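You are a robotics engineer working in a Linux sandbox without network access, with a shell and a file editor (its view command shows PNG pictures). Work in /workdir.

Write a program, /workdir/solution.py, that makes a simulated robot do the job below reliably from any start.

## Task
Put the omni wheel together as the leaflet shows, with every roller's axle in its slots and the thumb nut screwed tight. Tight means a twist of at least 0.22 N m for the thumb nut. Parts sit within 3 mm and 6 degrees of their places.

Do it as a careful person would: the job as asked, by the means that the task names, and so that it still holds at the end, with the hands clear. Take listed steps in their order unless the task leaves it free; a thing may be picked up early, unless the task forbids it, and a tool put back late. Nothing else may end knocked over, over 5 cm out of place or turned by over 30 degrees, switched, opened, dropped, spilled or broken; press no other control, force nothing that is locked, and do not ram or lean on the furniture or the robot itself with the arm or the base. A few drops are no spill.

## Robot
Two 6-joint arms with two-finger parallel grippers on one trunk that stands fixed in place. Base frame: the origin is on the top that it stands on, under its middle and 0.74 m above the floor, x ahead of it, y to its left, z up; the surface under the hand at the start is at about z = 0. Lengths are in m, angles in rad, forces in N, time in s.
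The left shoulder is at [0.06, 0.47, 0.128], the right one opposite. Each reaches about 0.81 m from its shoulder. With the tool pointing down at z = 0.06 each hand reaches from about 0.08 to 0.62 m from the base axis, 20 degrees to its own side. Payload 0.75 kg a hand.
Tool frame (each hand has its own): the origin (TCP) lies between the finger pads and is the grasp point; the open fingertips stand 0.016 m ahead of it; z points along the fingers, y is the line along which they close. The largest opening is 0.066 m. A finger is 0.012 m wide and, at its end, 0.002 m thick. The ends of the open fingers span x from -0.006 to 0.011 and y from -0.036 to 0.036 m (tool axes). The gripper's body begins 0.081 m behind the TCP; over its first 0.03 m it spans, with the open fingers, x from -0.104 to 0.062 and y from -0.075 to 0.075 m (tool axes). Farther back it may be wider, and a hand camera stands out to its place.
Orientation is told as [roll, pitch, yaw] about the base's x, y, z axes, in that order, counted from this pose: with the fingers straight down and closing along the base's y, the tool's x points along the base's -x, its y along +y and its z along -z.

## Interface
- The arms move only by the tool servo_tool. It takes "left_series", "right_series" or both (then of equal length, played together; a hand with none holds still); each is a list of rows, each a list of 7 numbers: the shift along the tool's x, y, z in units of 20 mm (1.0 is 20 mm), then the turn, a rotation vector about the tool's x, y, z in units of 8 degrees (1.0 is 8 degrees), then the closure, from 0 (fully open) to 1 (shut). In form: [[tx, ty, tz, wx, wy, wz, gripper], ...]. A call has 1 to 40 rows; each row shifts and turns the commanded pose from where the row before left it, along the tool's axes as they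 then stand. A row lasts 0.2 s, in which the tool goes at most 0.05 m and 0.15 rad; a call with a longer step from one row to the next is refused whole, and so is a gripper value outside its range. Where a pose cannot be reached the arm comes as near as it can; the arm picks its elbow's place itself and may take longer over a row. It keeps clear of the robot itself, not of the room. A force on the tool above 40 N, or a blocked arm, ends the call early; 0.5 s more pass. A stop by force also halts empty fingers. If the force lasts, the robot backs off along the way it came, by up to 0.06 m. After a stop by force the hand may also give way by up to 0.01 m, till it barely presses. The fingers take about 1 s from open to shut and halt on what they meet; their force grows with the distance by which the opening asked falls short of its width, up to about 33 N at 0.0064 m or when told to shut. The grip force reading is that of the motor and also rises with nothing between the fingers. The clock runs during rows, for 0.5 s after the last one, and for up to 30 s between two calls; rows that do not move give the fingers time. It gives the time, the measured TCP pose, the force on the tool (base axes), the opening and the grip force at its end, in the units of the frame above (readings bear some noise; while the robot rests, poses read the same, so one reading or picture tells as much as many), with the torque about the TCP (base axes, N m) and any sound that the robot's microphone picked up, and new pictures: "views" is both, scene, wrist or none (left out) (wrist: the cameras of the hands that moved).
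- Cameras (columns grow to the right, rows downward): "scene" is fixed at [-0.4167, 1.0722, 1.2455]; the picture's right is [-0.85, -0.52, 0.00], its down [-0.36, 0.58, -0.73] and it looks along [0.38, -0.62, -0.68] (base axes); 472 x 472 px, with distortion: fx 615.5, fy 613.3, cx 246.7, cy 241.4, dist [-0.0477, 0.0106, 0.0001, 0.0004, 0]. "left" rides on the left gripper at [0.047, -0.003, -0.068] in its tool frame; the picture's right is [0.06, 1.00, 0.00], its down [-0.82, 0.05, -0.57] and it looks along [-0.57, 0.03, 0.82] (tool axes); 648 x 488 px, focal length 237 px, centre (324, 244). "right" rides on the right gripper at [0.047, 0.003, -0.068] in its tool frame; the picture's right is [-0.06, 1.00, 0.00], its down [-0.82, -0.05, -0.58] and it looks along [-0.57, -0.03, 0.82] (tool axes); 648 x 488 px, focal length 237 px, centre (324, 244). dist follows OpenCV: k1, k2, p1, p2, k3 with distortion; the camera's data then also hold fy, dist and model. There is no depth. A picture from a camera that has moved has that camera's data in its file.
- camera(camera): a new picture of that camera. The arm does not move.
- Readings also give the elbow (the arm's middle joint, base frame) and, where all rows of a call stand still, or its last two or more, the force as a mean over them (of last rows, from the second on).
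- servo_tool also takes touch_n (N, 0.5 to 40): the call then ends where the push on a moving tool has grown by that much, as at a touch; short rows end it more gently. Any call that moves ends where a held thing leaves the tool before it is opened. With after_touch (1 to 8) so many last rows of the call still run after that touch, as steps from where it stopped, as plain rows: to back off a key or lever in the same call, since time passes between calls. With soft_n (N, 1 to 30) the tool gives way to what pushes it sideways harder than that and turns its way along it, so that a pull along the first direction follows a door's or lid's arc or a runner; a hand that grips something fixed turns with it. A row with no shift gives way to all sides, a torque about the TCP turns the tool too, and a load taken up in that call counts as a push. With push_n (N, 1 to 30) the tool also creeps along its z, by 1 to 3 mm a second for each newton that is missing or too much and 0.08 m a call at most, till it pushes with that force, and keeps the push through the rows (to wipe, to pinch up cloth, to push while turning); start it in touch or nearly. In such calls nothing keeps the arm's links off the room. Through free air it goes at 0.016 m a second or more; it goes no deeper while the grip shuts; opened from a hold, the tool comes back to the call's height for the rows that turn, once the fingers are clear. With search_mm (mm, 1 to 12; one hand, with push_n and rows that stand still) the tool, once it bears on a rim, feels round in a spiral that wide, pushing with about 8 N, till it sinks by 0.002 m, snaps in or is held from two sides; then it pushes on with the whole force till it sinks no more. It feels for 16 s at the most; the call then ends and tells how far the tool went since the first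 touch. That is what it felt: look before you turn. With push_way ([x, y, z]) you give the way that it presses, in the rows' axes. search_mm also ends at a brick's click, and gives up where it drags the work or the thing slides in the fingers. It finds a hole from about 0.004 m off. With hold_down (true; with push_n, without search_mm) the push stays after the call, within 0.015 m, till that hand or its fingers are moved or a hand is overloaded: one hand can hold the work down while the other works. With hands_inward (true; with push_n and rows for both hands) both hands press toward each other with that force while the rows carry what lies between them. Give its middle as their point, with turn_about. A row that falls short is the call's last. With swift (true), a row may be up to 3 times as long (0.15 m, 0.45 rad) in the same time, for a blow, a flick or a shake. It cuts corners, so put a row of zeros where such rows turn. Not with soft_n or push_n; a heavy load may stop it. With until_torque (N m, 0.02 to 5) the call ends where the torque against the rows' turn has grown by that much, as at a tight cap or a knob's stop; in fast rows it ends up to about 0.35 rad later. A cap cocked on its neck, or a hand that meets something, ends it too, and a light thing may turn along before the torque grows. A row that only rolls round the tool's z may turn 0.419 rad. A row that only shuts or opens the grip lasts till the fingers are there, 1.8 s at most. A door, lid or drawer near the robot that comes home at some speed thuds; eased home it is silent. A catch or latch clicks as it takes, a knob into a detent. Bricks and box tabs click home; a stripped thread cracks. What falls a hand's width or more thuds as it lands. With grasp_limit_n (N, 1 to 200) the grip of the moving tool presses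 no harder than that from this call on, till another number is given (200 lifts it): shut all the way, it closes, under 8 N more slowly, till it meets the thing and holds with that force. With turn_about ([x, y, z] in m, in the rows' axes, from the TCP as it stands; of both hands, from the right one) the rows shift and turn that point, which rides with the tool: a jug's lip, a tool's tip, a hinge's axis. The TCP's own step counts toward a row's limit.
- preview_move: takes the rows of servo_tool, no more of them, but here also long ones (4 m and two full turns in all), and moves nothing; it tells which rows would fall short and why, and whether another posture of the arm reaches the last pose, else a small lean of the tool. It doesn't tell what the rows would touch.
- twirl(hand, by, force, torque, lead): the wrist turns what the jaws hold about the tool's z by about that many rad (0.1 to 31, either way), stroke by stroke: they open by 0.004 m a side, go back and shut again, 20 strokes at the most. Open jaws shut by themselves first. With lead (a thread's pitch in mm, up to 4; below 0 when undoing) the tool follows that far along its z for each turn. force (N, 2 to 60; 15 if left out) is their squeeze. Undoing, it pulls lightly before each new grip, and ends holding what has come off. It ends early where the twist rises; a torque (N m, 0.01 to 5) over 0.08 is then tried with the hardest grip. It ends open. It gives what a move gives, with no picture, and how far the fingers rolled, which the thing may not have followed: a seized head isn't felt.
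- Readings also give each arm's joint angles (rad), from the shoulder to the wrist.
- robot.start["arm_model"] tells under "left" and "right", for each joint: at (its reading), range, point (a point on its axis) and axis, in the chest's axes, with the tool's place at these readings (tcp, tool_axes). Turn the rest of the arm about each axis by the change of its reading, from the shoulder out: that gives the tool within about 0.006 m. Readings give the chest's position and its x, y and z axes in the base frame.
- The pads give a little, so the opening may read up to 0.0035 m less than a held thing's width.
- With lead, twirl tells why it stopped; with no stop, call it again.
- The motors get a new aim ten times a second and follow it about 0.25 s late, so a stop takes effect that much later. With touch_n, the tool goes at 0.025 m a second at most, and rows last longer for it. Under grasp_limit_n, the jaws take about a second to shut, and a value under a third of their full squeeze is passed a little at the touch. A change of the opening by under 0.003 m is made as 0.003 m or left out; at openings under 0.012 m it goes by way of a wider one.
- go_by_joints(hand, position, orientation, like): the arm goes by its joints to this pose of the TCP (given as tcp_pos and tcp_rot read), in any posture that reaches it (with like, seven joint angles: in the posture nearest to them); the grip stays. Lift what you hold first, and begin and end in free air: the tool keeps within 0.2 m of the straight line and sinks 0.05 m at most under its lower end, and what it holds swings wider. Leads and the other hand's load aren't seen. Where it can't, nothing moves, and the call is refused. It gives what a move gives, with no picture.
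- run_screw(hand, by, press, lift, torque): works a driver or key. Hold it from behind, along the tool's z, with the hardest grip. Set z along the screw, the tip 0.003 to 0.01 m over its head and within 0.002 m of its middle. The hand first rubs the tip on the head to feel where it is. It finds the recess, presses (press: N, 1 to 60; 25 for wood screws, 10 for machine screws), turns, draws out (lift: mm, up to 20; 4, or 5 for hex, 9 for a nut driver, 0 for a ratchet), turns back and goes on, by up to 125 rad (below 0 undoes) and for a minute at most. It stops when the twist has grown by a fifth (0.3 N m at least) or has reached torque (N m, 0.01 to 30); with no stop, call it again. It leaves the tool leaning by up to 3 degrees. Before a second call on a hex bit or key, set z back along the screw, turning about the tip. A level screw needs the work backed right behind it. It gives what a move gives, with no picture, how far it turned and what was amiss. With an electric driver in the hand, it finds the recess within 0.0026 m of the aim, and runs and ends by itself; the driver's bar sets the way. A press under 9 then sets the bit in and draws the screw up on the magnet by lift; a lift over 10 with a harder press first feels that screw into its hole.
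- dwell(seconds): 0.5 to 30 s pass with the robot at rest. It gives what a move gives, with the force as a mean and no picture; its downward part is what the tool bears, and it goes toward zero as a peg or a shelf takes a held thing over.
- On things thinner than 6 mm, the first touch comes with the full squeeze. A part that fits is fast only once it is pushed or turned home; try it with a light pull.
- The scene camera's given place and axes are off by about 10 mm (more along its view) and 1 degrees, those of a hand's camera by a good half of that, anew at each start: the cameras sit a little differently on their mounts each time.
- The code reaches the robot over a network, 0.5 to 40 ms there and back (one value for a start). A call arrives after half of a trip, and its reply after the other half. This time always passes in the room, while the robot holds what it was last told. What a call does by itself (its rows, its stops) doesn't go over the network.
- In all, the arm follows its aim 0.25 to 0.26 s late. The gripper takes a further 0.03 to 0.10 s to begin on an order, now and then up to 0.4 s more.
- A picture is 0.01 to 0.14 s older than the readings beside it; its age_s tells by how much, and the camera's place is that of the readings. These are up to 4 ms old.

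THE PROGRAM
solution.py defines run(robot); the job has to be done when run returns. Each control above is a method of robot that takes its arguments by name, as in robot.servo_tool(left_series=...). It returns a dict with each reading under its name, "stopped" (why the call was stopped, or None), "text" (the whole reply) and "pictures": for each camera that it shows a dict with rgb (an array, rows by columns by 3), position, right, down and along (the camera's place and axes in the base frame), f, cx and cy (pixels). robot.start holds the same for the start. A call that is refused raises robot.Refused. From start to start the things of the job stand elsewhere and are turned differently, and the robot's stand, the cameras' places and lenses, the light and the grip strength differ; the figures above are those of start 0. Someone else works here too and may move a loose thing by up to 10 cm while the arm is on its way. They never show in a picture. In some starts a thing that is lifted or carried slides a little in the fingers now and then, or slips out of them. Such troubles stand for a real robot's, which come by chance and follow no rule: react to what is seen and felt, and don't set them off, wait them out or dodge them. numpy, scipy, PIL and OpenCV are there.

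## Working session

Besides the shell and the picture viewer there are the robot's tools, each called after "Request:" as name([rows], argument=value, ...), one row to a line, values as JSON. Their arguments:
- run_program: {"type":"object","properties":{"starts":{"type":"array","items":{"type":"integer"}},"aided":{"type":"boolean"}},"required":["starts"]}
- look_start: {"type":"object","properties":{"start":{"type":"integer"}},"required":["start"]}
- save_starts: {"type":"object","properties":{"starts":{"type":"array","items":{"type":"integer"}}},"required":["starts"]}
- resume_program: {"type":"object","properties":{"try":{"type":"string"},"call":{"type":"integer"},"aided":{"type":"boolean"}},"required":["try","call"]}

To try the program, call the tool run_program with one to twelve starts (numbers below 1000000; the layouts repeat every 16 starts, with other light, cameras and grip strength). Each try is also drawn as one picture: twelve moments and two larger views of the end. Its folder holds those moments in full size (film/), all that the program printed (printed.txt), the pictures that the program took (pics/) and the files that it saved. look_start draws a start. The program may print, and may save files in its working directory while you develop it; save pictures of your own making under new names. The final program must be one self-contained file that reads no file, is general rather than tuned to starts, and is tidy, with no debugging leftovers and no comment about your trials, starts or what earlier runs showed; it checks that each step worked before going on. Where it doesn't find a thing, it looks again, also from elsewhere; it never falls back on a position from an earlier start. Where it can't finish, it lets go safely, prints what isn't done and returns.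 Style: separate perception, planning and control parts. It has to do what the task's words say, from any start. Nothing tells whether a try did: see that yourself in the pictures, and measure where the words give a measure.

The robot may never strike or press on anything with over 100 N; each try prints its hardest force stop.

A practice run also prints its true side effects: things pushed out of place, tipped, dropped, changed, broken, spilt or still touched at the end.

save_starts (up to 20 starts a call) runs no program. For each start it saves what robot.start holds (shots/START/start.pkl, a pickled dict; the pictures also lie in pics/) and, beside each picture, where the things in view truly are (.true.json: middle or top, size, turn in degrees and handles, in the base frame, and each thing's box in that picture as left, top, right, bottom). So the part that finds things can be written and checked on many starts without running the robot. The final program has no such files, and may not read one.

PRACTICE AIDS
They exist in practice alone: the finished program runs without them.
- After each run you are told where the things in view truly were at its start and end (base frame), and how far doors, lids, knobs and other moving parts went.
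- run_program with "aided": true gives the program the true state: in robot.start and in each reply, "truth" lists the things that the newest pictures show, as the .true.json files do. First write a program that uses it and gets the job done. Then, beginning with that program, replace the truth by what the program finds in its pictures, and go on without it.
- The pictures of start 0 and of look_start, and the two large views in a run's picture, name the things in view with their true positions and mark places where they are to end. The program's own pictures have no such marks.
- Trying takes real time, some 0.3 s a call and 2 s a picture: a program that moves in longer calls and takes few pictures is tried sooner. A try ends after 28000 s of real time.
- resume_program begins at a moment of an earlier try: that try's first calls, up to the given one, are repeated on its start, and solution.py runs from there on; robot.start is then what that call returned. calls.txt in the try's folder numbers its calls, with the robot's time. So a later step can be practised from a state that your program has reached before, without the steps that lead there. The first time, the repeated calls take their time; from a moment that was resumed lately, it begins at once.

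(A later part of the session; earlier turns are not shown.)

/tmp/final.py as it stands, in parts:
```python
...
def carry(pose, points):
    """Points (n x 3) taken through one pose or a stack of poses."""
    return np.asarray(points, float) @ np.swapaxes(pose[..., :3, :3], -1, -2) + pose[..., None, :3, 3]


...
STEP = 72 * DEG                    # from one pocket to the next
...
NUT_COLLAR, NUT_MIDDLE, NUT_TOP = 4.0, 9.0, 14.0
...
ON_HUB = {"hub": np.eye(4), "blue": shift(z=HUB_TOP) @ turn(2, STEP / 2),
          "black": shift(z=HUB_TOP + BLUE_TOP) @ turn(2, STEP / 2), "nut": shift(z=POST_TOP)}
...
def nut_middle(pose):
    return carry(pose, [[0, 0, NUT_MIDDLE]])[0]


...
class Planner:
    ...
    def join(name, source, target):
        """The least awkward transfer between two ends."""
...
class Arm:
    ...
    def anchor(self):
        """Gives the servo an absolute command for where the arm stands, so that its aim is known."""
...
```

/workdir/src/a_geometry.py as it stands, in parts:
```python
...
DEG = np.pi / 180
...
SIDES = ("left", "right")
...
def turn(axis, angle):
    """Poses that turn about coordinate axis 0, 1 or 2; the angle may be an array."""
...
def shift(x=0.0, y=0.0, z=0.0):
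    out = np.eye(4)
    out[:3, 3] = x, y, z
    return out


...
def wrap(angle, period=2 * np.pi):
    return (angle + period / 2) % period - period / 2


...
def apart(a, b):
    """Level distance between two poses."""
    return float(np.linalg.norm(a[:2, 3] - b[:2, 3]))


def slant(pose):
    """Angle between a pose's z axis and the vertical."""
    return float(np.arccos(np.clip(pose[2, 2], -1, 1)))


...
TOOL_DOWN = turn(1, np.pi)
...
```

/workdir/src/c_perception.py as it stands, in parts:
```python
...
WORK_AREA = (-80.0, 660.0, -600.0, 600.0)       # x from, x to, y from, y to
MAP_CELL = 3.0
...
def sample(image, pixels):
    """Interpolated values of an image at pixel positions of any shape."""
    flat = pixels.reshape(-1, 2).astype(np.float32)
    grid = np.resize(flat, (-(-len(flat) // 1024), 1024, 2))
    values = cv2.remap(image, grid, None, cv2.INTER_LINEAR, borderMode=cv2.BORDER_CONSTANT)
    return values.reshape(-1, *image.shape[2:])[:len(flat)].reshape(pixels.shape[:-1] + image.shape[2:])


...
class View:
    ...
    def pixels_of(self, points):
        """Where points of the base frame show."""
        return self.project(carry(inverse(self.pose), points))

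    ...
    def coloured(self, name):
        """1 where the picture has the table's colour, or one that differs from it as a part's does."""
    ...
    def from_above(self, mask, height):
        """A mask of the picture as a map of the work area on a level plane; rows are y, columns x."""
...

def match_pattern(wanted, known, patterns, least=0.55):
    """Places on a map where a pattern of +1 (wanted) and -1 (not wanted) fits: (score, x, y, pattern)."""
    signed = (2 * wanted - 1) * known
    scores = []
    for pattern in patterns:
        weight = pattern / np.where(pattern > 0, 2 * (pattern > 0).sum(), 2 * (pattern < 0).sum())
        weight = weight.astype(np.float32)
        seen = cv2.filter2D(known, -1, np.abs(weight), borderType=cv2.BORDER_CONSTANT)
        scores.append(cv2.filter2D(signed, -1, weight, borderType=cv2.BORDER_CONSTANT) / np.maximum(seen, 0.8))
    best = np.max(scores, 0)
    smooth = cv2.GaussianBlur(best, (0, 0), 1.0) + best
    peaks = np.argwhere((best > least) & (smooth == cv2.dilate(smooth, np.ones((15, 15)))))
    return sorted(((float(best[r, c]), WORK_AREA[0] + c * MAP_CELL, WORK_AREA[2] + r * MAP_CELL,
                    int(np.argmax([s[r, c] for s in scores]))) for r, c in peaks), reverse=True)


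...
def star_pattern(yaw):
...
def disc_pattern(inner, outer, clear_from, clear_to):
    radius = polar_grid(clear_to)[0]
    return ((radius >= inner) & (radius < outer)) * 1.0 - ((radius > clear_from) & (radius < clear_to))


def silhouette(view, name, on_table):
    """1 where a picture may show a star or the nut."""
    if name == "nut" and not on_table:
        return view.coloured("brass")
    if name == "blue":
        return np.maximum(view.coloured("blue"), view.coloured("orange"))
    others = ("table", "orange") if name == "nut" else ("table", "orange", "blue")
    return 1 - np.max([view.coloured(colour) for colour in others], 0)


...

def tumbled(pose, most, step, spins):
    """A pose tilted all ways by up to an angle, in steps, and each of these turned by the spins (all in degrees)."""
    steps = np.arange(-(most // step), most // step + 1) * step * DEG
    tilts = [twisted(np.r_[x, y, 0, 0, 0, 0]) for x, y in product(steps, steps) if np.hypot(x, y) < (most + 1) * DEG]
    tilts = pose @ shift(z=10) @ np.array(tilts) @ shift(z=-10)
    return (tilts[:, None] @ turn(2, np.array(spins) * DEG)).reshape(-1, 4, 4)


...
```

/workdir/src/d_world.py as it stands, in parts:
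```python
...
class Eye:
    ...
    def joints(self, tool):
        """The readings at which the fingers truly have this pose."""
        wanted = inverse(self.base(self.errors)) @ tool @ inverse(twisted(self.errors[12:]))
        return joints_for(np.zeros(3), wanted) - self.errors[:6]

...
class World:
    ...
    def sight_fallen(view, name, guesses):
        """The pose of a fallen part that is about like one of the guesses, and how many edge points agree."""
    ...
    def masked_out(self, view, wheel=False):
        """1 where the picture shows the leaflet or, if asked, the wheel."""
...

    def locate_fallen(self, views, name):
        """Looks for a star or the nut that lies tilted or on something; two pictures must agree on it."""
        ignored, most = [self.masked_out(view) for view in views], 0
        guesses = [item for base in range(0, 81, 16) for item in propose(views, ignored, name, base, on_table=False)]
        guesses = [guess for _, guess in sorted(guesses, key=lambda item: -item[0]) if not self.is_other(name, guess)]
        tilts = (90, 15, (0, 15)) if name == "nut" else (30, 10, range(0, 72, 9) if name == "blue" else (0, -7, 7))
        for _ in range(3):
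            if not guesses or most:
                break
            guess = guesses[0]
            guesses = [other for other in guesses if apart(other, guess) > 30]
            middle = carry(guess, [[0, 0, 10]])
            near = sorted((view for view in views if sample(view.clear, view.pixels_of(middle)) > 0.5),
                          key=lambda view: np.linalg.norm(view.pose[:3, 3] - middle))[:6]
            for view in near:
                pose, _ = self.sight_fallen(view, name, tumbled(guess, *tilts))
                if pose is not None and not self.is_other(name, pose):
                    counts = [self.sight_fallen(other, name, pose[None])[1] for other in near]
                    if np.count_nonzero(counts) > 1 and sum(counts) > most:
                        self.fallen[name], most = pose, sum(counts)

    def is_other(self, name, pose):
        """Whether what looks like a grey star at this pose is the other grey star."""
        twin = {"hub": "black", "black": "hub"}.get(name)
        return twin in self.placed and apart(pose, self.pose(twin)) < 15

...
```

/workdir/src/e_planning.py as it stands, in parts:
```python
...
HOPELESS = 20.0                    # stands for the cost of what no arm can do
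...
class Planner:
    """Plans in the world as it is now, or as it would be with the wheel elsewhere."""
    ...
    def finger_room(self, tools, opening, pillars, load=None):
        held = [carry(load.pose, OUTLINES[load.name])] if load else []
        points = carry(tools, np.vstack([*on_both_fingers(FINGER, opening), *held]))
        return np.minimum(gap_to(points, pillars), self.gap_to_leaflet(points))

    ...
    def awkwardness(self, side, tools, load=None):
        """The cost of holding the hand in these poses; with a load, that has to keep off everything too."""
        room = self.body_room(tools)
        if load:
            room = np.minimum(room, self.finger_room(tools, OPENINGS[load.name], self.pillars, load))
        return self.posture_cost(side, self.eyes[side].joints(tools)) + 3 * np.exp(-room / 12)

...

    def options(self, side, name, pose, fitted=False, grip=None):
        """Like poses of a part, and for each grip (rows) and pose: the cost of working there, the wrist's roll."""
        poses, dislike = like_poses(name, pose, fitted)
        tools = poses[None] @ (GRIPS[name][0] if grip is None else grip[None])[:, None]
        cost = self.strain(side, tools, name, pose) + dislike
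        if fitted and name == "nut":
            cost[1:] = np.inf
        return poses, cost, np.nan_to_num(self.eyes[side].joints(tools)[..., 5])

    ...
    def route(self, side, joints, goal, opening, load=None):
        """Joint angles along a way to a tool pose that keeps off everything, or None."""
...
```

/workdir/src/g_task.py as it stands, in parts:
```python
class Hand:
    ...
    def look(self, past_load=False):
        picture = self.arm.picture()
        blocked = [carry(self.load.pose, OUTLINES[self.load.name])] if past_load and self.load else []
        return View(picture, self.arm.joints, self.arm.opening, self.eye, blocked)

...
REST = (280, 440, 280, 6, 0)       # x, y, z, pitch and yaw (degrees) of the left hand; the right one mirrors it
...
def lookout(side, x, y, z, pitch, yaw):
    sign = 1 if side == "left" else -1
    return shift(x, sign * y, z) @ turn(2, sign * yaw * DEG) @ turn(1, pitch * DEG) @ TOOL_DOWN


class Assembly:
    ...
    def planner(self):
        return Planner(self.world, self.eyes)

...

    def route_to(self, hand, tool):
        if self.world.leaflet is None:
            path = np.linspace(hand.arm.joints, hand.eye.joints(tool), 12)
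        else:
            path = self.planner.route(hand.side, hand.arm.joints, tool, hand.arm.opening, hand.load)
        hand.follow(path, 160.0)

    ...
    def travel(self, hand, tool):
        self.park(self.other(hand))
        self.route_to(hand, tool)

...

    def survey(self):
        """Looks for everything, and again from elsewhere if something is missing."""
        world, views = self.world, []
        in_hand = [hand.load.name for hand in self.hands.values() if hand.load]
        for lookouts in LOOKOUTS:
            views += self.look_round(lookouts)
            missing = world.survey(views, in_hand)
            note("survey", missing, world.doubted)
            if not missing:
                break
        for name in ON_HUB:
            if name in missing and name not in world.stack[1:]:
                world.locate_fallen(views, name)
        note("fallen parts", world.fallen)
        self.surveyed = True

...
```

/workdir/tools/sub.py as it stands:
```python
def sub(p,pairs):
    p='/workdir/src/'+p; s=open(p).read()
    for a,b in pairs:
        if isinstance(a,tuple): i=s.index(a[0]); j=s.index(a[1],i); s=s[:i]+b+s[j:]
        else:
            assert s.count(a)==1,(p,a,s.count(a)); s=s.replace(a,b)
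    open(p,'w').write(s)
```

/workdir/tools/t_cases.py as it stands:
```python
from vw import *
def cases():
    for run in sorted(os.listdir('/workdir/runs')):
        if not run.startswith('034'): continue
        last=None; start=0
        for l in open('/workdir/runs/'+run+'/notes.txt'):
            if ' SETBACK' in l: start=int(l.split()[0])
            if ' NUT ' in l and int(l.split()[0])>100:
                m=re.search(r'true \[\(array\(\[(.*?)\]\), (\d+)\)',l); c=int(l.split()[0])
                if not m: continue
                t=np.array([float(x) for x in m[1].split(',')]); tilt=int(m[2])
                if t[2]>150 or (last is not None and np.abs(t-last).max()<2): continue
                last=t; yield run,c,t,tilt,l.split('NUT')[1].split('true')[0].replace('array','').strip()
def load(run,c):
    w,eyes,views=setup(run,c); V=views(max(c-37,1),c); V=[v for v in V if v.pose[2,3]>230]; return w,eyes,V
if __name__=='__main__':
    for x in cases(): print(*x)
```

```bash
cd /workdir/tools; cat > t_rough.py <<'E'
from t_cases import *
H=np.arange(7,90,8.)
for run,c,t,tilt,_ in cases():
    w,eyes,V=load(run,c); ign=[w.masked_out(v) for v in V]; out=[]; t0=time.time()
    M=[cv2.morphologyEx(v.coloured('brass'),cv2.MORPH_CLOSE,np.ones((5,5)))*v.clear*(1-m) for v,m in zip(V,ign)]
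    votes=np.array([cv2.GaussianBlur(sum(v.from_above(m,h) for v,m in zip(V,M)),(0,0),2.5) for h in H])
    for _ in range(2):
        k,r,cc=np.unravel_index(votes.argmax(),votes.shape); p=np.array([WORK_AREA[0]+3*cc,WORK_AREA[2]+3*r,H[k]])
        out.append('%.1f:%s'%(votes.max(),(p-t).round().astype(int))); votes[:,max(r-20,0):r+20,max(cc-20,0):cc+20]=0
    print(run[-3:],c,len(V),tilt,' | '.join(out),'%.1f'%(time.time()-t0),flush=True)
E
python3 t_rough.py
```

```text
320 343 8 0 3.1:[ 5 -2  0] | 0.1:[-16 -65  80] 0.3
320 415 16 0 4.6:[ 1 -2  4] | 2.0:[ 25  58 -60] 0.5
320 572 8 0 3.1:[6 1 0] | 0.0:[  9 -62  80] 0.2
320 606 10 0 3.6:[ 5 -1  0] | 1.1:[  2 -64  64] 0.3
321 404 16 56 7.8:[-2  1  1] | 1.9:[-29 -62  57] 0.6
321 753 16 0 2.7:[4 2 0] | 0.8:[16 62 80] 0.4
322 397 8 0 3.6:[-4  1  0] | 0.9:[-34  61  64] 0.2
322 446 16 90 2.6:[ -5   3 -10] | 0.4:[-68  27  70] 0.4
323 399 16 56 7.3:[ 3 -2 -1] | 1.7:[ -6 -65  71] 0.5
323 437 8 0 3.5:[ 1 -2  0] | 0.2:[-20 -65  80] 0.3
323 486 16 21 4.0:[3 1 1] | 1.3:[  0  61 -63] 0.4
323 602 10 0 3.6:[1 0 0] | 0.3:[-20 -63  80] 0.3
323 656 16 28 3.9:[ 3 -1  3] | 1.2:[ -9  59 -61] 0.5
323 742 9 0 3.6:[3 1 0] | 0.4:[-21 -62  80] 0.3
323 804 12 0 4.0:[-2 -1  0] | 0.8:[ 28 -64  80] 0.4
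324 388 8 0 2.9:[ 1 -2  0] | 1.0:[10 58 72] 0.2
324 462 16 90 7.2:[ 4  1 -2] | 1.9:[-11 -62  54] 0.5
324 547 9 0 3.0:[4 3 0] | 0.9:[  10 -324    0] 0.3
324 763 9 0 4.2:[2 1 0] | 1.3:[-10  61  72] 0.3
324 1146 11 180 2.4:[106 220   0] | 2.0:[1 1 0] 0.3
325 397 8 0 4.3:[-1  2  0] | 0.8:[29 62 80] 0.2
325 432 10 0 3.5:[2 2 0] | 0.8:[-28 -61  48] 0.3
325 480 16 7 5.2:[ 4  0 -2] | 1.9:[ 25  60 -58] 0.5
325 552 11 0 3.6:[1 3 0] | 1.2:[226 -39  32] 0.3
326 414 8 180 2.9:[-7 -5  0] | 0.8:[-10 -68  56] 0.3
326 471 8 0 2.3:[-10  -1   0] | 0.1:[50 32 80] 0.3
326 523 16 178 4.9:[-4 -1 -4] | 1.3:[-22  59 -60] 0.5
326 588 8 0 1.9:[-3 -4  0] | 0.1:[-15 -67  80] 0.2
326 620 11 0 3.5:[-4 -3  0] | 0.9:[ 8 57 72] 0.5
327 165 8 0 3.9:[-3  4  8] | 0.9:[-36  64  56] 0.2
327 485 8 0 5.0:[1 6 0] | 0.8:[-17 -60  56] 0.2
327 537 16 0 4.6:[-2  4  4] | 1.6:[-20 -59 -60] 0.4
327 571 10 0 4.5:[1 5 0] | 1.1:[-11 -58  64] 0.5
327 601 12 180 5.7:[ 0 -1  0] | 2.1:[ -9 -64  56] 0.6
327 659 8 0 4.2:[1 4 0] | 0.9:[-20 -59  80] 0.2
329 375 8 0 4.4:[-5  0  0] | 1.5:[-14 -63  64] 0.2
329 420 16 90 5.1:[-6 -3 -2] | 1.2:[-51  57  70] 0.4
329 784 12 0 2.9:[-8 -1  0] | 0.9:[-59  59  72] 0.3
329 814 12 0 4.5:[-5 -2  0] | 2.0:[103 -47   0] 0.3
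330 408 8 0 2.8:[0 1 0] | 0.8:[ 0 61 80] 0.2
330 458 16 10 5.2:[ 5  9 -3] | 2.0:[ 26 -54 -59] 0.4
330 498 8 0 3.7:[1 3 0] | 0.8:[16 63 56] 0.2
330 550 16 92 4.3:[-3 11  6] | 0.9:[-21  71  54] 0.4
330 707 16 90 2.2:[-1  5 -2] | 0.0:[ 131 -580  -10] 0.5
332 328 8 0 3.3:[-4  0  0] | 0.9:[-37  60  64] 0.3
332 386 8 0 3.2:[-3 -4  0] | 0.8:[-3 56 72] 0.2
332 420 10 169 3.6:[-2  0 -3] | 0.9:[-14  63  61] 0.3
332 525 8 0 4.6:[0 0 0] | 0.8:[-27  60  56] 0.2
332 546 16 0 4.6:[ 46 -42   0] | 2.3:[-2 18  0] 0.5
334 370 8 0 5.0:[2 4 0] | 1.2:[26 64 72] 0.2
334 418 16 17 4.0:[-2 -1 -3] | 1.3:[-23 -64 -59] 0.5
334 540 8 0 3.1:[3 3 0] | 0.2:[-3 72 48] 0.2
334 586 16 28 3.7:[ 5 -1  2] | 1.0:[-19  59 -62] 0.4
334 622 9 0 3.3:[2 2 0] | 0.4:[-4 68 48] 0.3
```

```bash
cd /workdir/tools; cat > e_tmp.py <<'E'
from sub import sub
sub('c_perception.py',[
(('def silhouette(','def tumbled('),'''def silhouette(view, name):
    """1 where a picture may show a star or the nut."""
    if name == "blue":
        return np.maximum(view.coloured("blue"), view.coloured("orange"))
    others = ("table", "orange") if name == "nut" else ("table", "orange", "blue")
    return 1 - np.max([view.coloured(colour) for colour in others], 0)


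def propose(views, ignored, name, base, least=0.45):
    """Scores and likely poses of a star or of the nut that stands at the given height, best first."""
    if name == "blue":
        height, patterns = 20, [disc_pattern(10, 60, 74, 84)]
    elif name == "nut":
        height, patterns = NUT_MIDDLE, [disc_pattern(5, 15, 25, 33)]
    else:
        height, patterns = 10, [star_pattern(k * STEP / 6) for k in range(6)]
    known = np.array([view.from_above(view.clear * (1 - mask), base + height) for view, mask in zip(views, ignored)])
    wanted = np.array([view.from_above(silhouette(view, name), base + height) for view in views])
    share, seen = (wanted * known).sum(0) / (known.sum(0) + 1e-6), np.minimum(known.sum(0) / min(len(views), 2), 1)
    peaks = match_pattern(share, seen, patterns, least)
    return [(score, shift(x, y, base) @ turn(2, k * STEP / 6)) for score, x, y, k in peaks]


def brass_spot(views, ignored):
    """The point that the most pictures show as brass, or None."""
    masks = [cv2.morphologyEx(view.coloured("brass"), cv2.MORPH_CLOSE, np.ones((5, 5))) * view.clear * (1 - mask)
             for view, mask in zip(views, ignored)]
    heights = np.arange(7.0, 90.0, 8.0)
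    votes = [sum(view.from_above(mask, height) for view, mask in zip(views, masks)) for height in heights]
    votes = np.array([cv2.GaussianBlur(level, (0, 0), 2.5) for level in votes])
    level, row, column = np.unravel_index(votes.argmax(), votes.shape)
    spot = np.array([WORK_AREA[0] + column * MAP_CELL, WORK_AREA[2] + row * MAP_CELL, heights[level]])
    return spot if votes.max() > 1.2 else None


'''),
('def match_pattern(wanted, known, patterns, least=0.55):','def match_pattern(wanted, known, patterns, least):'),
])
sub('d_world.py',[
(('    def locate_fallen(','    def is_other('),'''    def likely_places(self, views, name):
        """Rough poses, best first, of a star or of the nut that may lie tilted or on something."""
        ignored, places = [self.masked_out(view) for view in views], []
        if name == "nut":
            spot = brass_spot(views, ignored)
            return [] if spot is None else [shift(*spot) @ shift(z=-NUT_MIDDLE)]
        guesses = [item for base in range(0, 81, 16) for item in propose(views, ignored, name, base, least=0.2)]
        for _, guess in sorted(guesses, key=lambda item: -item[0]):
            if not self.is_other(name, guess) and all(apart(guess, other) > 30 for other in places):
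                places.append(guess)
        return places[:3]

    def locate_fallen(self, views, name, guess):
        """Looks for a part that lies any way round at a rough pose; two pictures must agree on it."""
        tilts = (90, 15, (0, 15)) if name == "nut" else (30, 10, range(0, 72, 9) if name == "blue" else (0, -7, 7))
        middle, most = nut_middle(guess), 0
        near = sorted((view for view in views if sample(view.clear, view.pixels_of(middle[None])) > 0.5),
                      key=lambda view: np.linalg.norm(view.pose[:3, 3] - middle))[:6]
        for view in near:
            pose, _ = self.sight_fallen(view, name, tumbled(guess, *tilts))
            if pose is None or self.is_other(name, pose):
                continue
            if name != "nut" or np.linalg.norm(nut_middle(pose) - middle) < 20:
                counts = [self.sight_fallen(other, name, pose[None])[1] for other in near]
                if np.count_nonzero(counts) > 1 and sum(counts) > most:
                    self.fallen[name], most = pose, sum(counts)

'''),
])
sub('e_planning.py',[
('    def options(self, side','''    def viewpoints(self, point):
        """The side, and three tool poses turned well apart, from which a camera sees a point from close by."""
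        spin, lean, distance = np.array(list(product(np.arange(12) * 30 * DEG, (0, -0.35, 0.35), (60, 110)))).T
        tools = shift(*point) @ turn(2, spin) @ turn(1, lean) @ TOOL_DOWN @ np.array([shift(z=-d) for d in distance])
        room, choices = self.finger_room(tools, 66.0, self.pillars), []
        for side in SIDES:
            cost = self.awkwardness(side, tools) + distance / 100 + HOPELESS * (room < 10)
            chosen = []
            for k in np.argsort(cost):
                if cost[k] < HOPELESS and len(chosen) < 3 and np.all(np.abs(wrap(spin[k] - spin[chosen])) > 50 * DEG):
                    chosen.append(k)
            choices.append((np.sum(cost[chosen] - HOPELESS), side, tools[chosen]))
        return min(choices, key=lambda choice: choice[0])[1:]

    def options(self, side'''),
])
sub('g_task.py',[
('''    def route_to(self, hand, tool):
''','''    def route_to(self, hand, tool):
        if not hand.load:
            hand.arm.anchor()
'''),
('''        for name in ON_HUB:
            if name in missing and name not in world.stack[1:]:
                world.locate_fallen(views, name)
''','''        for name in ON_HUB:
            if name in missing and name not in world.stack[1:]:
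                self.search_for_fallen(views, name)
'''),
('    def survey(self):','''    def look_closely(self, point):
        side, tools = self.planner.viewpoints(point)
        hand, views = self.hands[side], []
        for tool in () if hand.load else tools:
            self.travel(hand, tool)
            views.append(hand.look())
        return views

    def search_for_fallen(self, views, name):
        for guess in self.world.likely_places(views, name):
            if name not in self.world.fallen:
                closer = self.look_closely(nut_middle(guess)) if name == "nut" else []
                self.world.locate_fallen(views + closer, name, guess)

    def survey(self):'''),
])
E
python3 e_tmp.py; grep -n "on_table" ../src/*; cat > t_x.py <<'E'
from t_cases import *
for run,c,t,tilt,_ in cases():
    if not(tilt%180>8 or t[2]>30): continue
    w,eyes,V=load(run,c); t0=time.time(); w.fallen={}; w.nut=None; G=w.likely_places(V,'nut'); P=Planner(w,eyes)
    side,T=P.viewpoints(nut_middle(G[0])); j=eyes[side].joints(lookout(side,*REST)); ok=[]
    for tool in T:
        r=P.route(side,j,tool,66.); ok.append(r is not None); j=j if r is None else r[-1]
    w.locate_fallen(V,'nut',G[0]); p=w.fallen.get('nut')
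    print(run[-3:],c,t,tilt,side,T[:,2,3].round(),ok,None if p is None else ((nut_middle(p)-t).round(),round(slant(p)/DEG)),'%.0fs'%(time.time()-t0),flush=True)
E
python3 t_x.py
```

```text
320 415 [315. -61.  67.] 0 right [127. 127. 127.] [True, True, True] (array([ 4., -5.,  6.]), 0) 7s
321 404 [378. -82.  22.] 56 right [79. 79. 79.] [True, True, True] None 5s
322 446 [498. 321.  17.] 90 left [63. 63. 63.] [True, True, True] (array([-8.,  0.,  2.]), 92) 4s
323 399 [ 283. -163.   16.] 56 right [71. 71. 75.] [True, True, True] (array([ 2., -3., -5.]), 56) 5s
323 486 [280.  -1.  70.] 21 right [127. 127. 127.] [True, True, True] (array([ 2., -3.,  5.]), 33) 5s
323 656 [256.   1.  68.] 28 right [127. 127. 127.] [True, True, True] None 5s
324 462 [321. -40.  17.] 90 right [71. 71. 71.] [True, True, True] (array([ 2., -3., -8.]), 88) 5s
325 480 [372.  39.  65.] 7 left [119. 119. 119.] [True, True, True] (array([ 0.,  3., -0.]), 6) 6s
326 523 [233.  28.  67.] 178 left [119. 119. 119.] [True, True, True] (array([-4., -5., -0.]), 178) 5s
327 537 [231.  32.  67.] 0 left [127. 127. 127.] [True, True, True] (array([1., 6., 5.]), 0) 5s
329 420 [481. -33.  17.] 90 right [ 71.  71. 118.] [True, True, True] (array([-7., -2., -0.]), 91) 4s
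330 458 [365. -57.  66.] 10 right [119. 119. 119.] [True, True, True] None 5s
330 550 [325. -35.  17.] 92 left [79. 79. 79.] [True, True, True] (array([-0.,  5., -3.]), 91) 4s
330 707 [161. 343.  17.] 90 left [ 71.  71. 118.] [True, True, True] None 4s
332 420 [ 321. -114.   10.] 169 right [67. 67. 67.] [True, True, True] (array([-3.,  2., -3.]), 177) 4s
334 418 [198.  -8.  66.] 17 right [119. 119. 123.] [True, True, True] (array([4., 1., 2.]), 17) 6s
334 586 [245. -32.  69.] 28 right [127. 127. 127.] [True, True, True] (array([ 5., -0.,  2.]), 28) 8s
```

```bash
cd /workdir/tools; cat > e_tmp.py <<'E'
from sub import sub
sub('d_world.py',[('middle, most = nut_middle(guess), 0','middle, most = carry(guess, [[0, 0, 10]])[0], 0')])
E
python3 e_tmp.py; python3 final.py /tmp/final.py; python3 dry.py "0,5" 1; cd /workdir; tools/build.sh tools/p_nutdrop.py; wc -l solution.py
```

```text
2359 lines
0 1 OK  elbow 0.99 fine 1.02 room 22  r1.0 r1.0 r1.3 l1.0 l1.2 lbl1.1 l0.5 l0.6 l1.1 r0.5 r0.5 rbl0.6 rnu0.9 brace2.3 25s
5 1 OK  elbow 0.94 fine 1.10 room 23  r1.0 r1.4 l1.0 l1.1 l1.0 lbl0.8 l0.6 l0.6 r0.5 r1.3 r1.3 rbl1.2 rnu1.0R lnu0.5 brace2.1 24s
2487 solution.py
```

Request:
run_program(starts=[321,322,324,330,323,328], aided=true)

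```text
start 321: the program ran to its end; ended at 4090 s after 1802 calls; force stops 0; side effects: none; picture: runs/035_start321/film.png
truly, at the start (base frame, m): wheel hub middle [0.32, 0.078, 0.042], turned 59.0 degrees; blue hub plate middle [0.337, 0.41, 0.021], turned 142.0 degrees; black hub plate middle [0.253, -0.268, 0.012], turned -87.0 degrees; roller middle [0.204, 0.243, 0.021], turned 3.0 degrees; roller middle [0.262, 0.245, 0.021], turned 3.0 degrees; roller middle [0.32, 0.248, 0.021], turned 3.0 degrees; roller middle [0.378, 0.251, 0.021], turned -177.0 degrees; roller middle [0.436, 0.254, 0.021], turned -177.0 degrees; roller middle [0.152, -0.1, 0.021], turned 2.0 degrees; roller middle [0.21, -0.098, 0.021], turned 2.0 degrees; roller middle [0.268, -0.096, 0.021], turned 2.0 degrees; roller middle [0.327, -0.094, 0.021], turned -178.0 degrees; roller middle [0.385, -0.091, 0.021], turned -178.0 degrees; thumb nut middle [0.461, -0.178, 0.007], turned -178.0 degrees; roller holder middle [0.268, -0.096, 0.011], turned -88.0 degrees; roller holder middle [0.32, 0.248, 0.011], turned -87.0 degrees
truly, at the end (base frame, m): wheel hub middle [0.224, 0.04, 0.042], turned 24.0 degrees; blue hub plate middle [0.225, 0.04, 0.039], turned 97.0 degrees; black hub plate middle [0.225, 0.039, 0.06], turned 61.0 degrees; roller middle [0.251, 0.085, 0.045], turned 61.0 degrees; roller middle [0.191, 0.078, 0.045], turned -48.0 degrees; roller middle [0.273, 0.061, 0.015], turned -156.0 degrees; roller middle [0.175, 0.051, 0.015], turned 168.0 degrees; roller middle [0.232, -0.012, 0.045], turned 97.0 degrees; roller middle [0.179, 0.018, 0.045], turned 24.0 degrees; roller middle [0.2, -0.005, 0.015], turned 60.0 degrees; roller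 middle [0.277, 0.03, 0.045], turned 169.0 degrees; thumb nut middle [0.317, -0.086, 0.013], turned 37.0 degrees; roller holder middle [0.318, 0.249, 0.011], turned -87.0 degrees; roller holder middle [0.269, -0.086, 0.011], turned -87.0 degrees
Setback: dropped on purpose
Setback: dropped on purpose
Setback: the nut is not where it was
Setback: the next part (nut) is not to be seen
Setback: the next part (nut) is not to be seen
Setback: the next part (nut) is not to be seen
Setback: the nut is not where it was
Setback: the next part (nut) is not to be seen
Setback: the next part (nut) is not to be seen
Setback: dropped on purpose
Setback: the fingers do not get down to the nut
Setback: the fingers have missed the nut
Setback: the fingers have missed the nut
Setback: the fingers have missed the nut
Setback: the fingers do not get down to the nut
Setback: the fingers do not get down to the nut
Setback: the nut is not where it was
Setback: the nut is not where it was
Setback: the fingers do not get down to the nut
Setback: the fingers have missed the nut
Not done: put on the nut, tighten the nut.
1802 4090s END real 6919

start 322: the program ran to its end; ended at 2986 s after 1424 calls; force stops 0; side effects: none; picture: runs/035_start322/film.png
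truly, at the start (base frame, m): wheel hub middle [0.289, 0.062, 0.042], turned 135.0 degrees; blue hub plate middle [0.313, 0.443, 0.021], turned -11.0 degrees; black hub plate middle [0.525, -0.273, 0.012], turned -2.0 degrees; roller middle [0.182, 0.255, 0.021], turned -3.0 degrees; roller middle [0.24, 0.252, 0.021], turned -3.0 degrees; roller middle [0.297, 0.249, 0.021], turned -3.0 degrees; roller middle [0.356, 0.245, 0.021], turned 177.0 degrees; roller middle [0.414, 0.242, 0.021], turned 177.0 degrees; roller middle [0.187, -0.119, 0.021], turned -5.0 degrees; roller middle [0.245, -0.124, 0.021], turned -5.0 degrees; roller middle [0.303, -0.129, 0.021], turned -5.0 degrees; roller middle [0.361, -0.134, 0.021], turned 175.0 degrees; roller middle [0.419, -0.14, 0.021], turned 175.0 degrees; thumb nut middle [0.499, -0.141, 0.007], turned 8.0 degrees; roller holder middle [0.298, 0.249, 0.011], turned -93.0 degrees; roller holder middle [0.303, -0.129, 0.011], turned -95.0 degrees
truly, at the end (base frame, m): wheel hub middle [0.258, 0.091, 0.042], turned 115.0 degrees; blue hub plate middle [0.257, 0.092, 0.039], turned -102.0 degrees; black hub plate middle [0.257, 0.091, 0.063], turned 78.0 degrees; roller middle [0.303, 0.066, 0.015], turned 151.0 degrees; roller middle [0.268, 0.143, 0.045], turned -102.0 degrees; roller middle [0.309, 0.097, 0.045], turned 6.0 degrees; roller middle [0.296, 0.127, 0.015], turned -138.0 degrees; roller middle [0.236, 0.14, 0.015], turned -66.0 degrees; roller middle [0.212, 0.118, 0.045], turned -30.0 degrees; roller middle [0.205, 0.087, 0.015], turned 6.0 degrees; roller middle [0.219, 0.058, 0.045], turned 41.0 degrees; roller middle [0.276, 0.05, 0.051], turned -65.0 degrees; thumb nut middle [0.257, 0.092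, 0.082], turned 170.0 degrees; roller holder middle [0.297, 0.25, 0.011], turned -94.0 degrees; roller holder middle [0.302, -0.129, 0.011], turned -95.0 degrees
Setback: dropped on purpose
Setback: dropped on purpose
Setback: the fingers do not get down to the nut
Setback: the fingers have missed the nut
Setback: the fingers have missed the nut
Setback: dropped on purpose
Setback: the wheel is not where it was
Setback: the wheel is not where it was
Setback: the wheel is not where it was
Setback: the wheel is not where it was
Setback: the wheel is not where it was
Setback: the wheel is not where it was
Setback: the wheel is not where it was
Setback: the wheel is not where it was
Setback: the wheel is not where it was
Setback: the wheel is not where it was
Setback: the wheel is not where it was
The wheel is assembled and its nut is tight.
1424 2986s END real 5680

start 324: the program ran to its end; ended at 3400 s after 1516 calls; force stops 0; side effects: none; picture: runs/035_start324/film.png
truly, at the start (base frame, m): wheel hub middle [0.387, 0.028, 0.042], turned -165.0 degrees; blue hub plate middle [0.199, 0.014, 0.021], turned 120.0 degrees; black hub plate middle [0.096, -0.278, 0.012], turned -162.0 degrees; roller middle [0.171, 0.18, 0.021], turned -4.0 degrees; roller middle [0.229, 0.176, 0.021], turned -4.0 degrees; roller middle [0.287, 0.172, 0.021], turned -4.0 degrees; roller middle [0.345, 0.169, 0.021], turned 176.0 degrees; roller middle [0.403, 0.165, 0.021], turned 176.0 degrees; roller middle [0.212, -0.16, 0.021], turned 0.0 degrees; roller middle [0.27, -0.16, 0.021], turned 0.0 degrees; roller middle [0.328, -0.16, 0.021], turned 0.0 degrees; roller middle [0.386, -0.16, 0.021], turned 180.0 degrees; roller middle [0.444, -0.16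, 0.021], turned 180.0 degrees; thumb nut middle [0.387, -0.087, 0.007], turned 177.0 degrees; roller holder middle [0.328, -0.16, 0.011], turned -90.0 degrees; roller holder middle [0.287, 0.172, 0.011], turned -94.0 degrees
truly, at the end (base frame, m): wheel hub middle [0.107, -0.099, 0.042], turned -55.0 degrees; blue hub plate middle [0.108, -0.1, 0.039], turned 161.0 degrees; black hub plate middle [0.108, -0.101, 0.06], turned 125.0 degrees; roller middle [0.108, -0.048, 0.015], turned -90.0 degrees; roller middle [0.077, -0.058, 0.045], turned 126.0 degrees; roller middle [0.157, -0.116, 0.045], turned 161.0 degrees; roller middle [0.138, -0.058, 0.045], turned -127.0 degrees; roller middle [0.107, -0.151, 0.045], turned 89.0 degrees; thumb nut middle [0.321, -0.205, 0.017], turned 51.0 degrees; roller holder middle [0.286, 0.173, 0.011], turned -94.0 degrees; roller holder middle [0.327, -0.161, 0.011], turned -90.0 degrees
Setback: dropped on purpose
Setback: dropped on purpose
Setback: dropped on purpose
Setback: the nut lies the other way up
Setback: the right arm was stopped: stopped in row 11 (right hand): the held thing left the tool; the commanded pose is now the measured one
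Setback: the next part (nut) is not to be seen
Setback: the next part (nut) is not to be seen
Setback: the next part (nut) is not to be seen
Setback: the next part (nut) is not to be seen
Setback: the next part (nut) is not to be seen
Setback: the next part (nut) is not to be seen
Setback: the next part (nut) is not to be seen
Setback: the next part (nut) is not to be seen
Setback: the next part (nut) is not to be seen
Setback: the next part (nut) is not to be seen
Setback: the next part (nut) is not to be seen
Setback: the next part (nut) is not to be seen
Setback: the next part (nut) is not to be seen
Setback: the next part (nut) is not to be seen
Setback: the next part (nut) is not to be seen
Not done: put on the nut, tighten the nut.
1516 3400s END real 5311

start 330: the program ran to its end; ended at 3199 s after 1529 calls; force stops 0; side effects: none; picture: runs/035_start330/film.png
truly, at the start (base frame, m): wheel hub middle [0.368, -0.102, 0.042], turned 177.0 degrees; blue hub plate middle [0.268, 0.25, 0.021], turned -102.0 degrees; black hub plate middle [0.248, -0.425, 0.012], turned 21.0 degrees; roller middle [0.139, 0.055, 0.021], turned -4.0 degrees; roller middle [0.197, 0.051, 0.021], turned -4.0 degrees; roller middle [0.255, 0.048, 0.021], turned -4.0 degrees; roller middle [0.314, 0.044, 0.021], turned 176.0 degrees; roller middle [0.371, 0.04, 0.021], turned 176.0 degrees; roller middle [0.23, -0.27, 0.021], turned 6.0 degrees; roller middle [0.288, -0.264, 0.021], turned 6.0 degrees; roller middle [0.346, -0.257, 0.021], turned 6.0 degrees; roller middle [0.404, -0.25, 0.021], turned -174.0 degrees; roller middle [0.462, -0.244, 0.021], turned -174.0 degrees; thumb nut middle [0.223, -0.081, 0.007], turned -149.0 degrees;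 roller holder middle [0.346, -0.257, 0.011], turned -84.0 degrees; roller holder middle [0.255, 0.048, 0.011], turned -94.0 degrees
truly, at the end (base frame, m): wheel hub middle [0.434, -0.118, 0.042], turned 177.0 degrees; blue hub plate middle [0.433, -0.117, 0.039], turned -111.0 degrees; black hub plate middle [0.434, -0.119, 0.06], turned 141.0 degrees; roller middle [0.484, -0.12, 0.045], turned -3.0 degrees; roller middle [0.389, -0.145, 0.045], turned 33.0 degrees; roller middle [0.392, -0.084, 0.045], turned 141.0 degrees; roller middle [0.451, -0.069, 0.045], turned -111.0 degrees; roller middle [0.419, -0.067, 0.015], turned -75.0 degrees; roller middle [0.445, -0.167, 0.045], turned 105.0 degrees; roller middle [0.38, -0.115, 0.015], turned 177.0 degrees; thumb nut middle [0.409, -0.097, 0.068], turned 115.0 degrees; roller holder middle [0.34, -0.259, 0.011], turned -83.0 degrees
Setback: the right arm was stopped: stopped in row 14 (right hand): the held thing left the tool; the commanded pose is now the measured one
Setback: dropped on purpose
Setback: dropped on purpose
Setback: the nut is not where it was
Setback: dropped on purpose
Setback: the fingers have missed the nut
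Setback: the fingers have missed the nut
Setback: the wheel is not to be seen
Setback: the wheel is not to be seen
Setback: the wheel is not to be seen
Setback: the wheel is not to be seen
Setback: the wheel is not to be seen
Setback: the wheel is not to be seen
Setback: the wheel is not to be seen
Setback: the wheel is not to be seen
Setback: the wheel is not to be seen
Setback: the wheel is not to be seen
Setback: the wheel is not to be seen
Setback: the wheel is not to be seen
Setback: the wheel is not to be seen
Not done: put on the nut, tighten the nut.
1529 3199s END real 5271

start 323: the program ran to its end; ended at 2196 s after 990 calls; force stops 0; side effects: none; picture: runs/035_start323/film.png
truly, at the start (base frame, m): wheel hub middle [0.271, 0.03, 0.042], turned 69.0 degrees; blue hub plate middle [0.337, 0.447, 0.021], turned 51.0 degrees; black hub plate middle [0.141, -0.314, 0.012], turned -110.0 degrees; roller middle [0.149, 0.243, 0.021], turned 0.0 degrees; roller middle [0.207, 0.243, 0.021], turned 0.0 degrees; roller middle [0.265, 0.243, 0.021], turned 0.0 degrees; roller middle [0.324, 0.242, 0.021], turned 180.0 degrees; roller middle [0.382, 0.242, 0.021], turned 180.0 degrees; roller middle [0.123, -0.156, 0.021], turned 10.0 degrees; roller middle [0.18, -0.146, 0.021], turned 10.0 degrees; roller middle [0.237, -0.136, 0.021], turned 10.0 degrees; roller middle [0.295, -0.125, 0.021], turned -170.0 degrees; roller middle [0.352, -0.115, 0.021], turned -170.0 degrees; thumb nut middle [0.294, -0.347, 0.007], turned -62.0 degrees; roller holder middle [0.265, 0.243, 0.011], turned -90.0 degrees; roller holder middle [0.238, -0.135, 0.011], turned -80.0 degrees
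truly, at the end (base frame, m): wheel hub middle [0.278, 0.076, 0.042], turned 68.0 degrees; blue hub plate middle [0.278, 0.077, 0.039], turned -4.0 degrees; black hub plate middle [0.277, 0.077, 0.06], turned 32.0 degrees; roller middle [0.33, 0.073, 0.015], turned -4.0 degrees; roller middle [0.322, 0.105, 0.045], turned -148.0 degrees; roller middle [0.266, 0.128, 0.045], turned -77.0 degrees; roller middle [0.238, 0.111, 0.015], turned 140.0 degrees; roller middle [0.226, 0.082, 0.045], turned -5.0 degrees; roller middle [0.29, 0.027, 0.015], turned -76.0 degrees; roller middle [0.234, 0.05, 0.015], turned 32.0 degrees; roller middle [0.258, 0.029, 0.045], turned -112.0 degrees; roller middle [0.317, 0.044, 0.045], turned 140.0 degrees; thumb nut middle [0.263, 0.044, 0.063], turned 3.0 degrees; roller holder middle [0.263, 0.244, 0.011], turned -91.0 degrees; roller holder middle [0.237, -0.135, 0.011], turned -79.0 degrees
Setback: dropped on purpose
Setback: the nut is not where it was
Setback: the nut is not where it was
Setback: dropped on purpose
Setback: the fingers do not get down to the nut
Setback: the fingers do not get down to the nut
Setback: the fingers have missed the nut
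Setback: the fingers do not get down to the nut
Setback: the fingers do not get down to the nut
Setback: the right arm refused: row 1 steps farther than a row can; nothing moved
Setback: the right arm refused: row 1 steps farther than a row can; nothing moved
Setback: the right arm refused: row 1 steps farther than a row can; nothing moved
Setback: the right arm refused: row 1 steps farther than a row can; nothing moved
Setback: the right arm refused: row 1 steps farther than a row can; nothing moved
Setback: the right arm refused: row 1 steps farther than a row can; nothing moved
Setback: the right arm refused: row 1 steps farther than a row can; nothing moved
Setback: the right arm refused: row 1 steps farther than a row can; nothing moved
Setback: the right arm refused: row 1 steps farther than a row can; nothing moved
Setback: the right arm refused: row 1 steps farther than a row can; nothing moved
While withdrawing: the right arm refused: row 1 steps farther than a row can; nothing moved
Not done: put on the nut, tighten the nut.
979 2196s END real 3888

start 328: the program ran to its end; ended at 3276 s after 1505 calls; force stops 0; side effects: none; picture: runs/035_start328/film.png
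truly, at the start (base frame, m): wheel hub middle [0.343, -0.015, 0.042], turned -164.0 degrees; blue hub plate middle [0.245, 0.417, 0.021], turned -131.0 degrees; black hub plate middle [0.285, -0.371, 0.012], turned 134.0 degrees; roller middle [0.234, 0.251, 0.021], turned -29.0 degrees; roller middle [0.285, 0.223, 0.021], turned -29.0 degrees; roller middle [0.336, 0.195, 0.021], turned -29.0 degrees; roller middle [0.387, 0.166, 0.021], turned 151.0 degrees; roller middle [0.438, 0.138, 0.021], turned 151.0 degrees; roller middle [0.204, -0.189, 0.021], turned 10.0 degrees; roller middle [0.261, -0.178, 0.021], turned 10.0 degrees; roller middle [0.318, -0.168, 0.021], turned 10.0 degrees; roller middle [0.376, -0.158, 0.021], turned -170.0 degrees; roller middle [0.433, -0.147, 0.021], turned -170.0 degrees; thumb nut middle [0.102, -0.147, 0.007], turned -65.0 degrees; roller holder middle [0.336, 0.195, 0.011], turned -119.0 degrees; roller holder middle [0.318, -0.168, 0.011], turned -80.0 degrees
truly, at the end (base frame, m): wheel hub middle [0.263, -0.038, 0.042], turned -180.0 degrees; blue hub plate middle [0.262, -0.037, 0.039], turned 36.0 degrees; black hub plate middle [0.264, -0.039, 0.06], turned 143.0 degrees; roller middle [0.22, -0.007, 0.045], turned -36.0 degrees; roller middle [0.246, 0.012, 0.015], turned -71.0 degrees; roller middle [0.278, 0.012, 0.045], turned -109.0 degrees; roller middle [0.304, -0.007, 0.015], turned 36.0 degrees; roller middle [0.314, -0.038, 0.045], turned -1.0 degrees; roller middle [0.246, -0.087, 0.015], turned 72.0 degrees; roller middle [0.22, -0.068, 0.045], turned 36.0 degrees; roller middle [0.278, -0.086, 0.045], turned -72.0 degrees; roller middle [0.21, -0.038, 0.015], turned 0.0 degrees; roller middle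 [0.304, -0.068, 0.015], turned 145.0 degrees; thumb nut middle [0.262, -0.038, 0.079], turned -177.0 degrees; roller holder middle [0.331, 0.205, 0.011], turned -118.0 degrees; roller holder middle [0.313, -0.17, 0.011], turned -80.0 degrees
Setback: the right arm was stopped: stopped in row 7 (right hand): the held thing left the tool; the commanded pose is now the measured one
Setback: dropped on purpose
Setback: the nut is not where it was
Setback: dropped on purpose
Setback: the fingers do not get down to the nut
Setback: the fingers do not get down to the nut
Setback: the nut is not where it was
Setback: the left arm was stopped: stopped in row 9 (left hand): the held thing left the tool; the commanded pose is now the measured one
Setback: the nut is not where it was
Setback: the nut is not where it was
Setback: the nut is not where it was
Setback: the nut is not where it was
Setback: the left arm was stopped: stopped in row 10 (left hand): the held thing left the tool; the commanded pose is now the measured one
The wheel is assembled and its nut is tight.
1505 3276s END real 5948
```

```bash
cd /workdir/runs; grep -E "SETBACK|NUT|DROP|rescue|pick|plate end|seated|gap|fallen parts|load nut" 035_start322/notes.txt | cut -c1-170 | awk '$1>250' | head -90
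```

```text
263 505s seated [-0.   1.3  0.1]deg [ 0.5 -0.2 -0.5]
274 521s pick roller [-0.   0.2  0.1]deg [0.9 0.3 0.4]
298 557s seated [0.  1.2 1.5]deg [ 0.7  0.  -0.5]
302 567s pick roller [-0.1  0.2  0.1]deg [ 0.6 -0.4  0.9]
320 598s seated [-0.  -1.2 -0.9]deg [-0.9  0.  -0.4]
326 612s pick black [ 0.2 -0.   0.1]deg [ 0.4 -0.1  0.8]
346 649s plate end [ 0.1 -0.5 -0. ]deg [0.5 0.6 1. ]
357 669s pick nut [ 0.2 -0.4 -0.1]deg [ 0.2 -0.2  0.1]
360 681s DROP [370.6 -68.9 108.4] 100.05 wheel [282.6  66.4]
362 683s SETBACK dropped on purpose
390 739s fallen parts {}
390 739s NUT (array([414.5, -62.3,   9. ]), 0) true [(array([419., -66.,   7.]), 0)]
397 758s pick nut [-0.1  0.3 -0.2]deg [ 0.6 -0.   0.7]
400 770s DROP [311.7  22.1 108.3] 77.71 wheel [282.9  65.8]
402 772s SETBACK dropped on purpose
465 911s fallen parts {'nut': array([[  0.8,   0.1,   0.6, 300. ],
465 911s NUT (array([305.3,  39.8,  68.5]), 53) true [(array([308.,  38.,  68.]), 53)]
470 951s rescue nut right 0.77 [299.4  43.3  63. ] 56.35
481 966s pick nut [-0.2 -2.2  4.3]deg [ 9.6 10.4  5.3]
481 966s SETBACK the fingers do not get down to the nut
545 1111s fallen parts {'nut': array([[  0.6,  -0.1,   0.8, 293.8],
545 1111s NUT (array([300.9,  47.4,  68.2]), 55) true [(array([304.,  45.,  68.]), 55)]
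550 1148s rescue nut right 2.52 [293.4  48.8  62.9] 55.16
561 1163s pick nut [1.  0.3 0.2]deg [-0.  -2.2  0.3]
562 1165s SETBACK the fingers have missed the nut
626 1302s fallen parts {'nut': array([[  0.7,   0.2,   0.7, 269.6],
626 1302s NUT (array([276. ,  64.8,  74.7]), 51) true [(array([281.,  55.,  76.]), 50)]
631 1333s rescue nut right 1.43 [270.6  58.8  70.7] 49.64
642 1347s pick nut [ 0.7 -0.4  0.3]deg [-0.9 -2.5 -2.7]
643 1349s SETBACK the fingers have missed the nut
706 1486s fallen parts {'nut': array([[  0.9,   0. ,   0.3, 245.3],
706 1486s NUT (array([248.2,  75.3,  69.1]), 30) true [(array([267.,  67.,  74.]), 28)]
711 1515s rescue nut right 0.61 [256.9  71.9  63.6] 26.83
719 1526s pick nut [-0.   0.  -0.5]deg [-0.6 -0.1  0.8]
723 1536s load nut 0.81/52
756 1593s fallen parts {}
756 1593s NUT (array([ 403.9, -225.8,    9. ]), 0) true [(array([ 417., -232.,    7.]), 0)]
763 1611s pick nut [ 0.4 -0.3 -0.1]deg [0.6 0.1 0.4]
766 1622s DROP [330.6 -67.6 108.5] 91.30 wheel [238.2 107.3]
768 1624s SETBACK dropped on purpose
832 1771s fallen parts {'nut': array([[  0.1,   0.1,  -1. , 336.9],
832 1771s NUT (array([328. , -54.8,  17.9]), 89) true [(array([344., -54.,  17.]), 90)]
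835 1806s rescue nut right 7.54 [339.1 -55.    2.5] 87.78
846 1822s pick nut [-0.5 -0.  -0.7]deg [ 0.1  0.8 -1.2]
850 1834s load nut 0.92/61
885 1894s fallen parts {}
885 1894s NUT (array([ 322.9, -257.1,    9. ]), 0) true [(array([ 338., -270.,    7.]), 0)]
891 1913s pick nut [0.  0.  0.2]deg [0.2 0.1 0.7]
895 1924s load nut 0.85/64
914 1958s pick nut [-0.2 -0.1  0. ]deg [-0.5  0.2  0.1]
918 1968s load nut 0.83/62
918 1968s SETBACK the wheel is not where it was
940 2012s fallen parts {}
940 2012s NUT None true [(array([289., 435., 264.]), 5)]
942 2022s load nut 0.74/56
942 2022s SETBACK the wheel is not where it was
964 2066s fallen parts {}
964 2066s NUT None true [(array([289., 432., 262.]), 5)]
966 2076s load nut 0.87/66
978 2095s pick nut [-0.   0.1  0.1]deg [-0.3  0.2  1. ]
982 2106s load nut 0.77/57
982 2106s SETBACK the wheel is not where it was
1004 2149s fallen parts {}
1004 2149s NUT None true [(array([291., 432., 265.]), 6)]
1006 2157s load nut 0.82/61
1006 2157s SETBACK the wheel is not where it was
1028 2200s fallen parts {}
1028 2200s NUT None true [(array([291., 433., 267.]), 6)]
1030 2210s load nut 0.79/60
1042 2231s pick nut [-0.3 -0.   0.1]deg [0.9 0.6 0.9]
1046 2241s load nut 0.80/59
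1046 2241s SETBACK the wheel is not where it was
1068 2284s fallen parts {}
1068 2284s NUT None true [(array([288., 432., 264.]), 4)]
1070 2291s load nut 0.81/61
1070 2291s SETBACK the wheel is not where it was
1092 2334s fallen parts {}
1092 2334s NUT None true [(array([288., 434., 263.]), 7)]
1094 2344s load nut 0.82/62
1103 2365s pick nut [ 0.1  0.2 -0. ]deg [-0.2 -0.3 -0.7]
1108 2382s load nut 0.81/62
1108 2382s SETBACK the wheel is not where it was
1130 2425s fallen parts {}
1130 2425s NUT None true [(array([289., 434., 263.]), 5)]
1132 2432s load nut 0.82/62
1132 2432s SETBACK the wheel is not where it was
1154 2476s fallen parts {}
1154 2476s NUT None true [(array([290., 434., 261.]), 5)]
1156 2485s load nut 0.84/65
1171 2506s pick nut [0.1 0.1 0.8]deg [0.  0.3 0.1]
```

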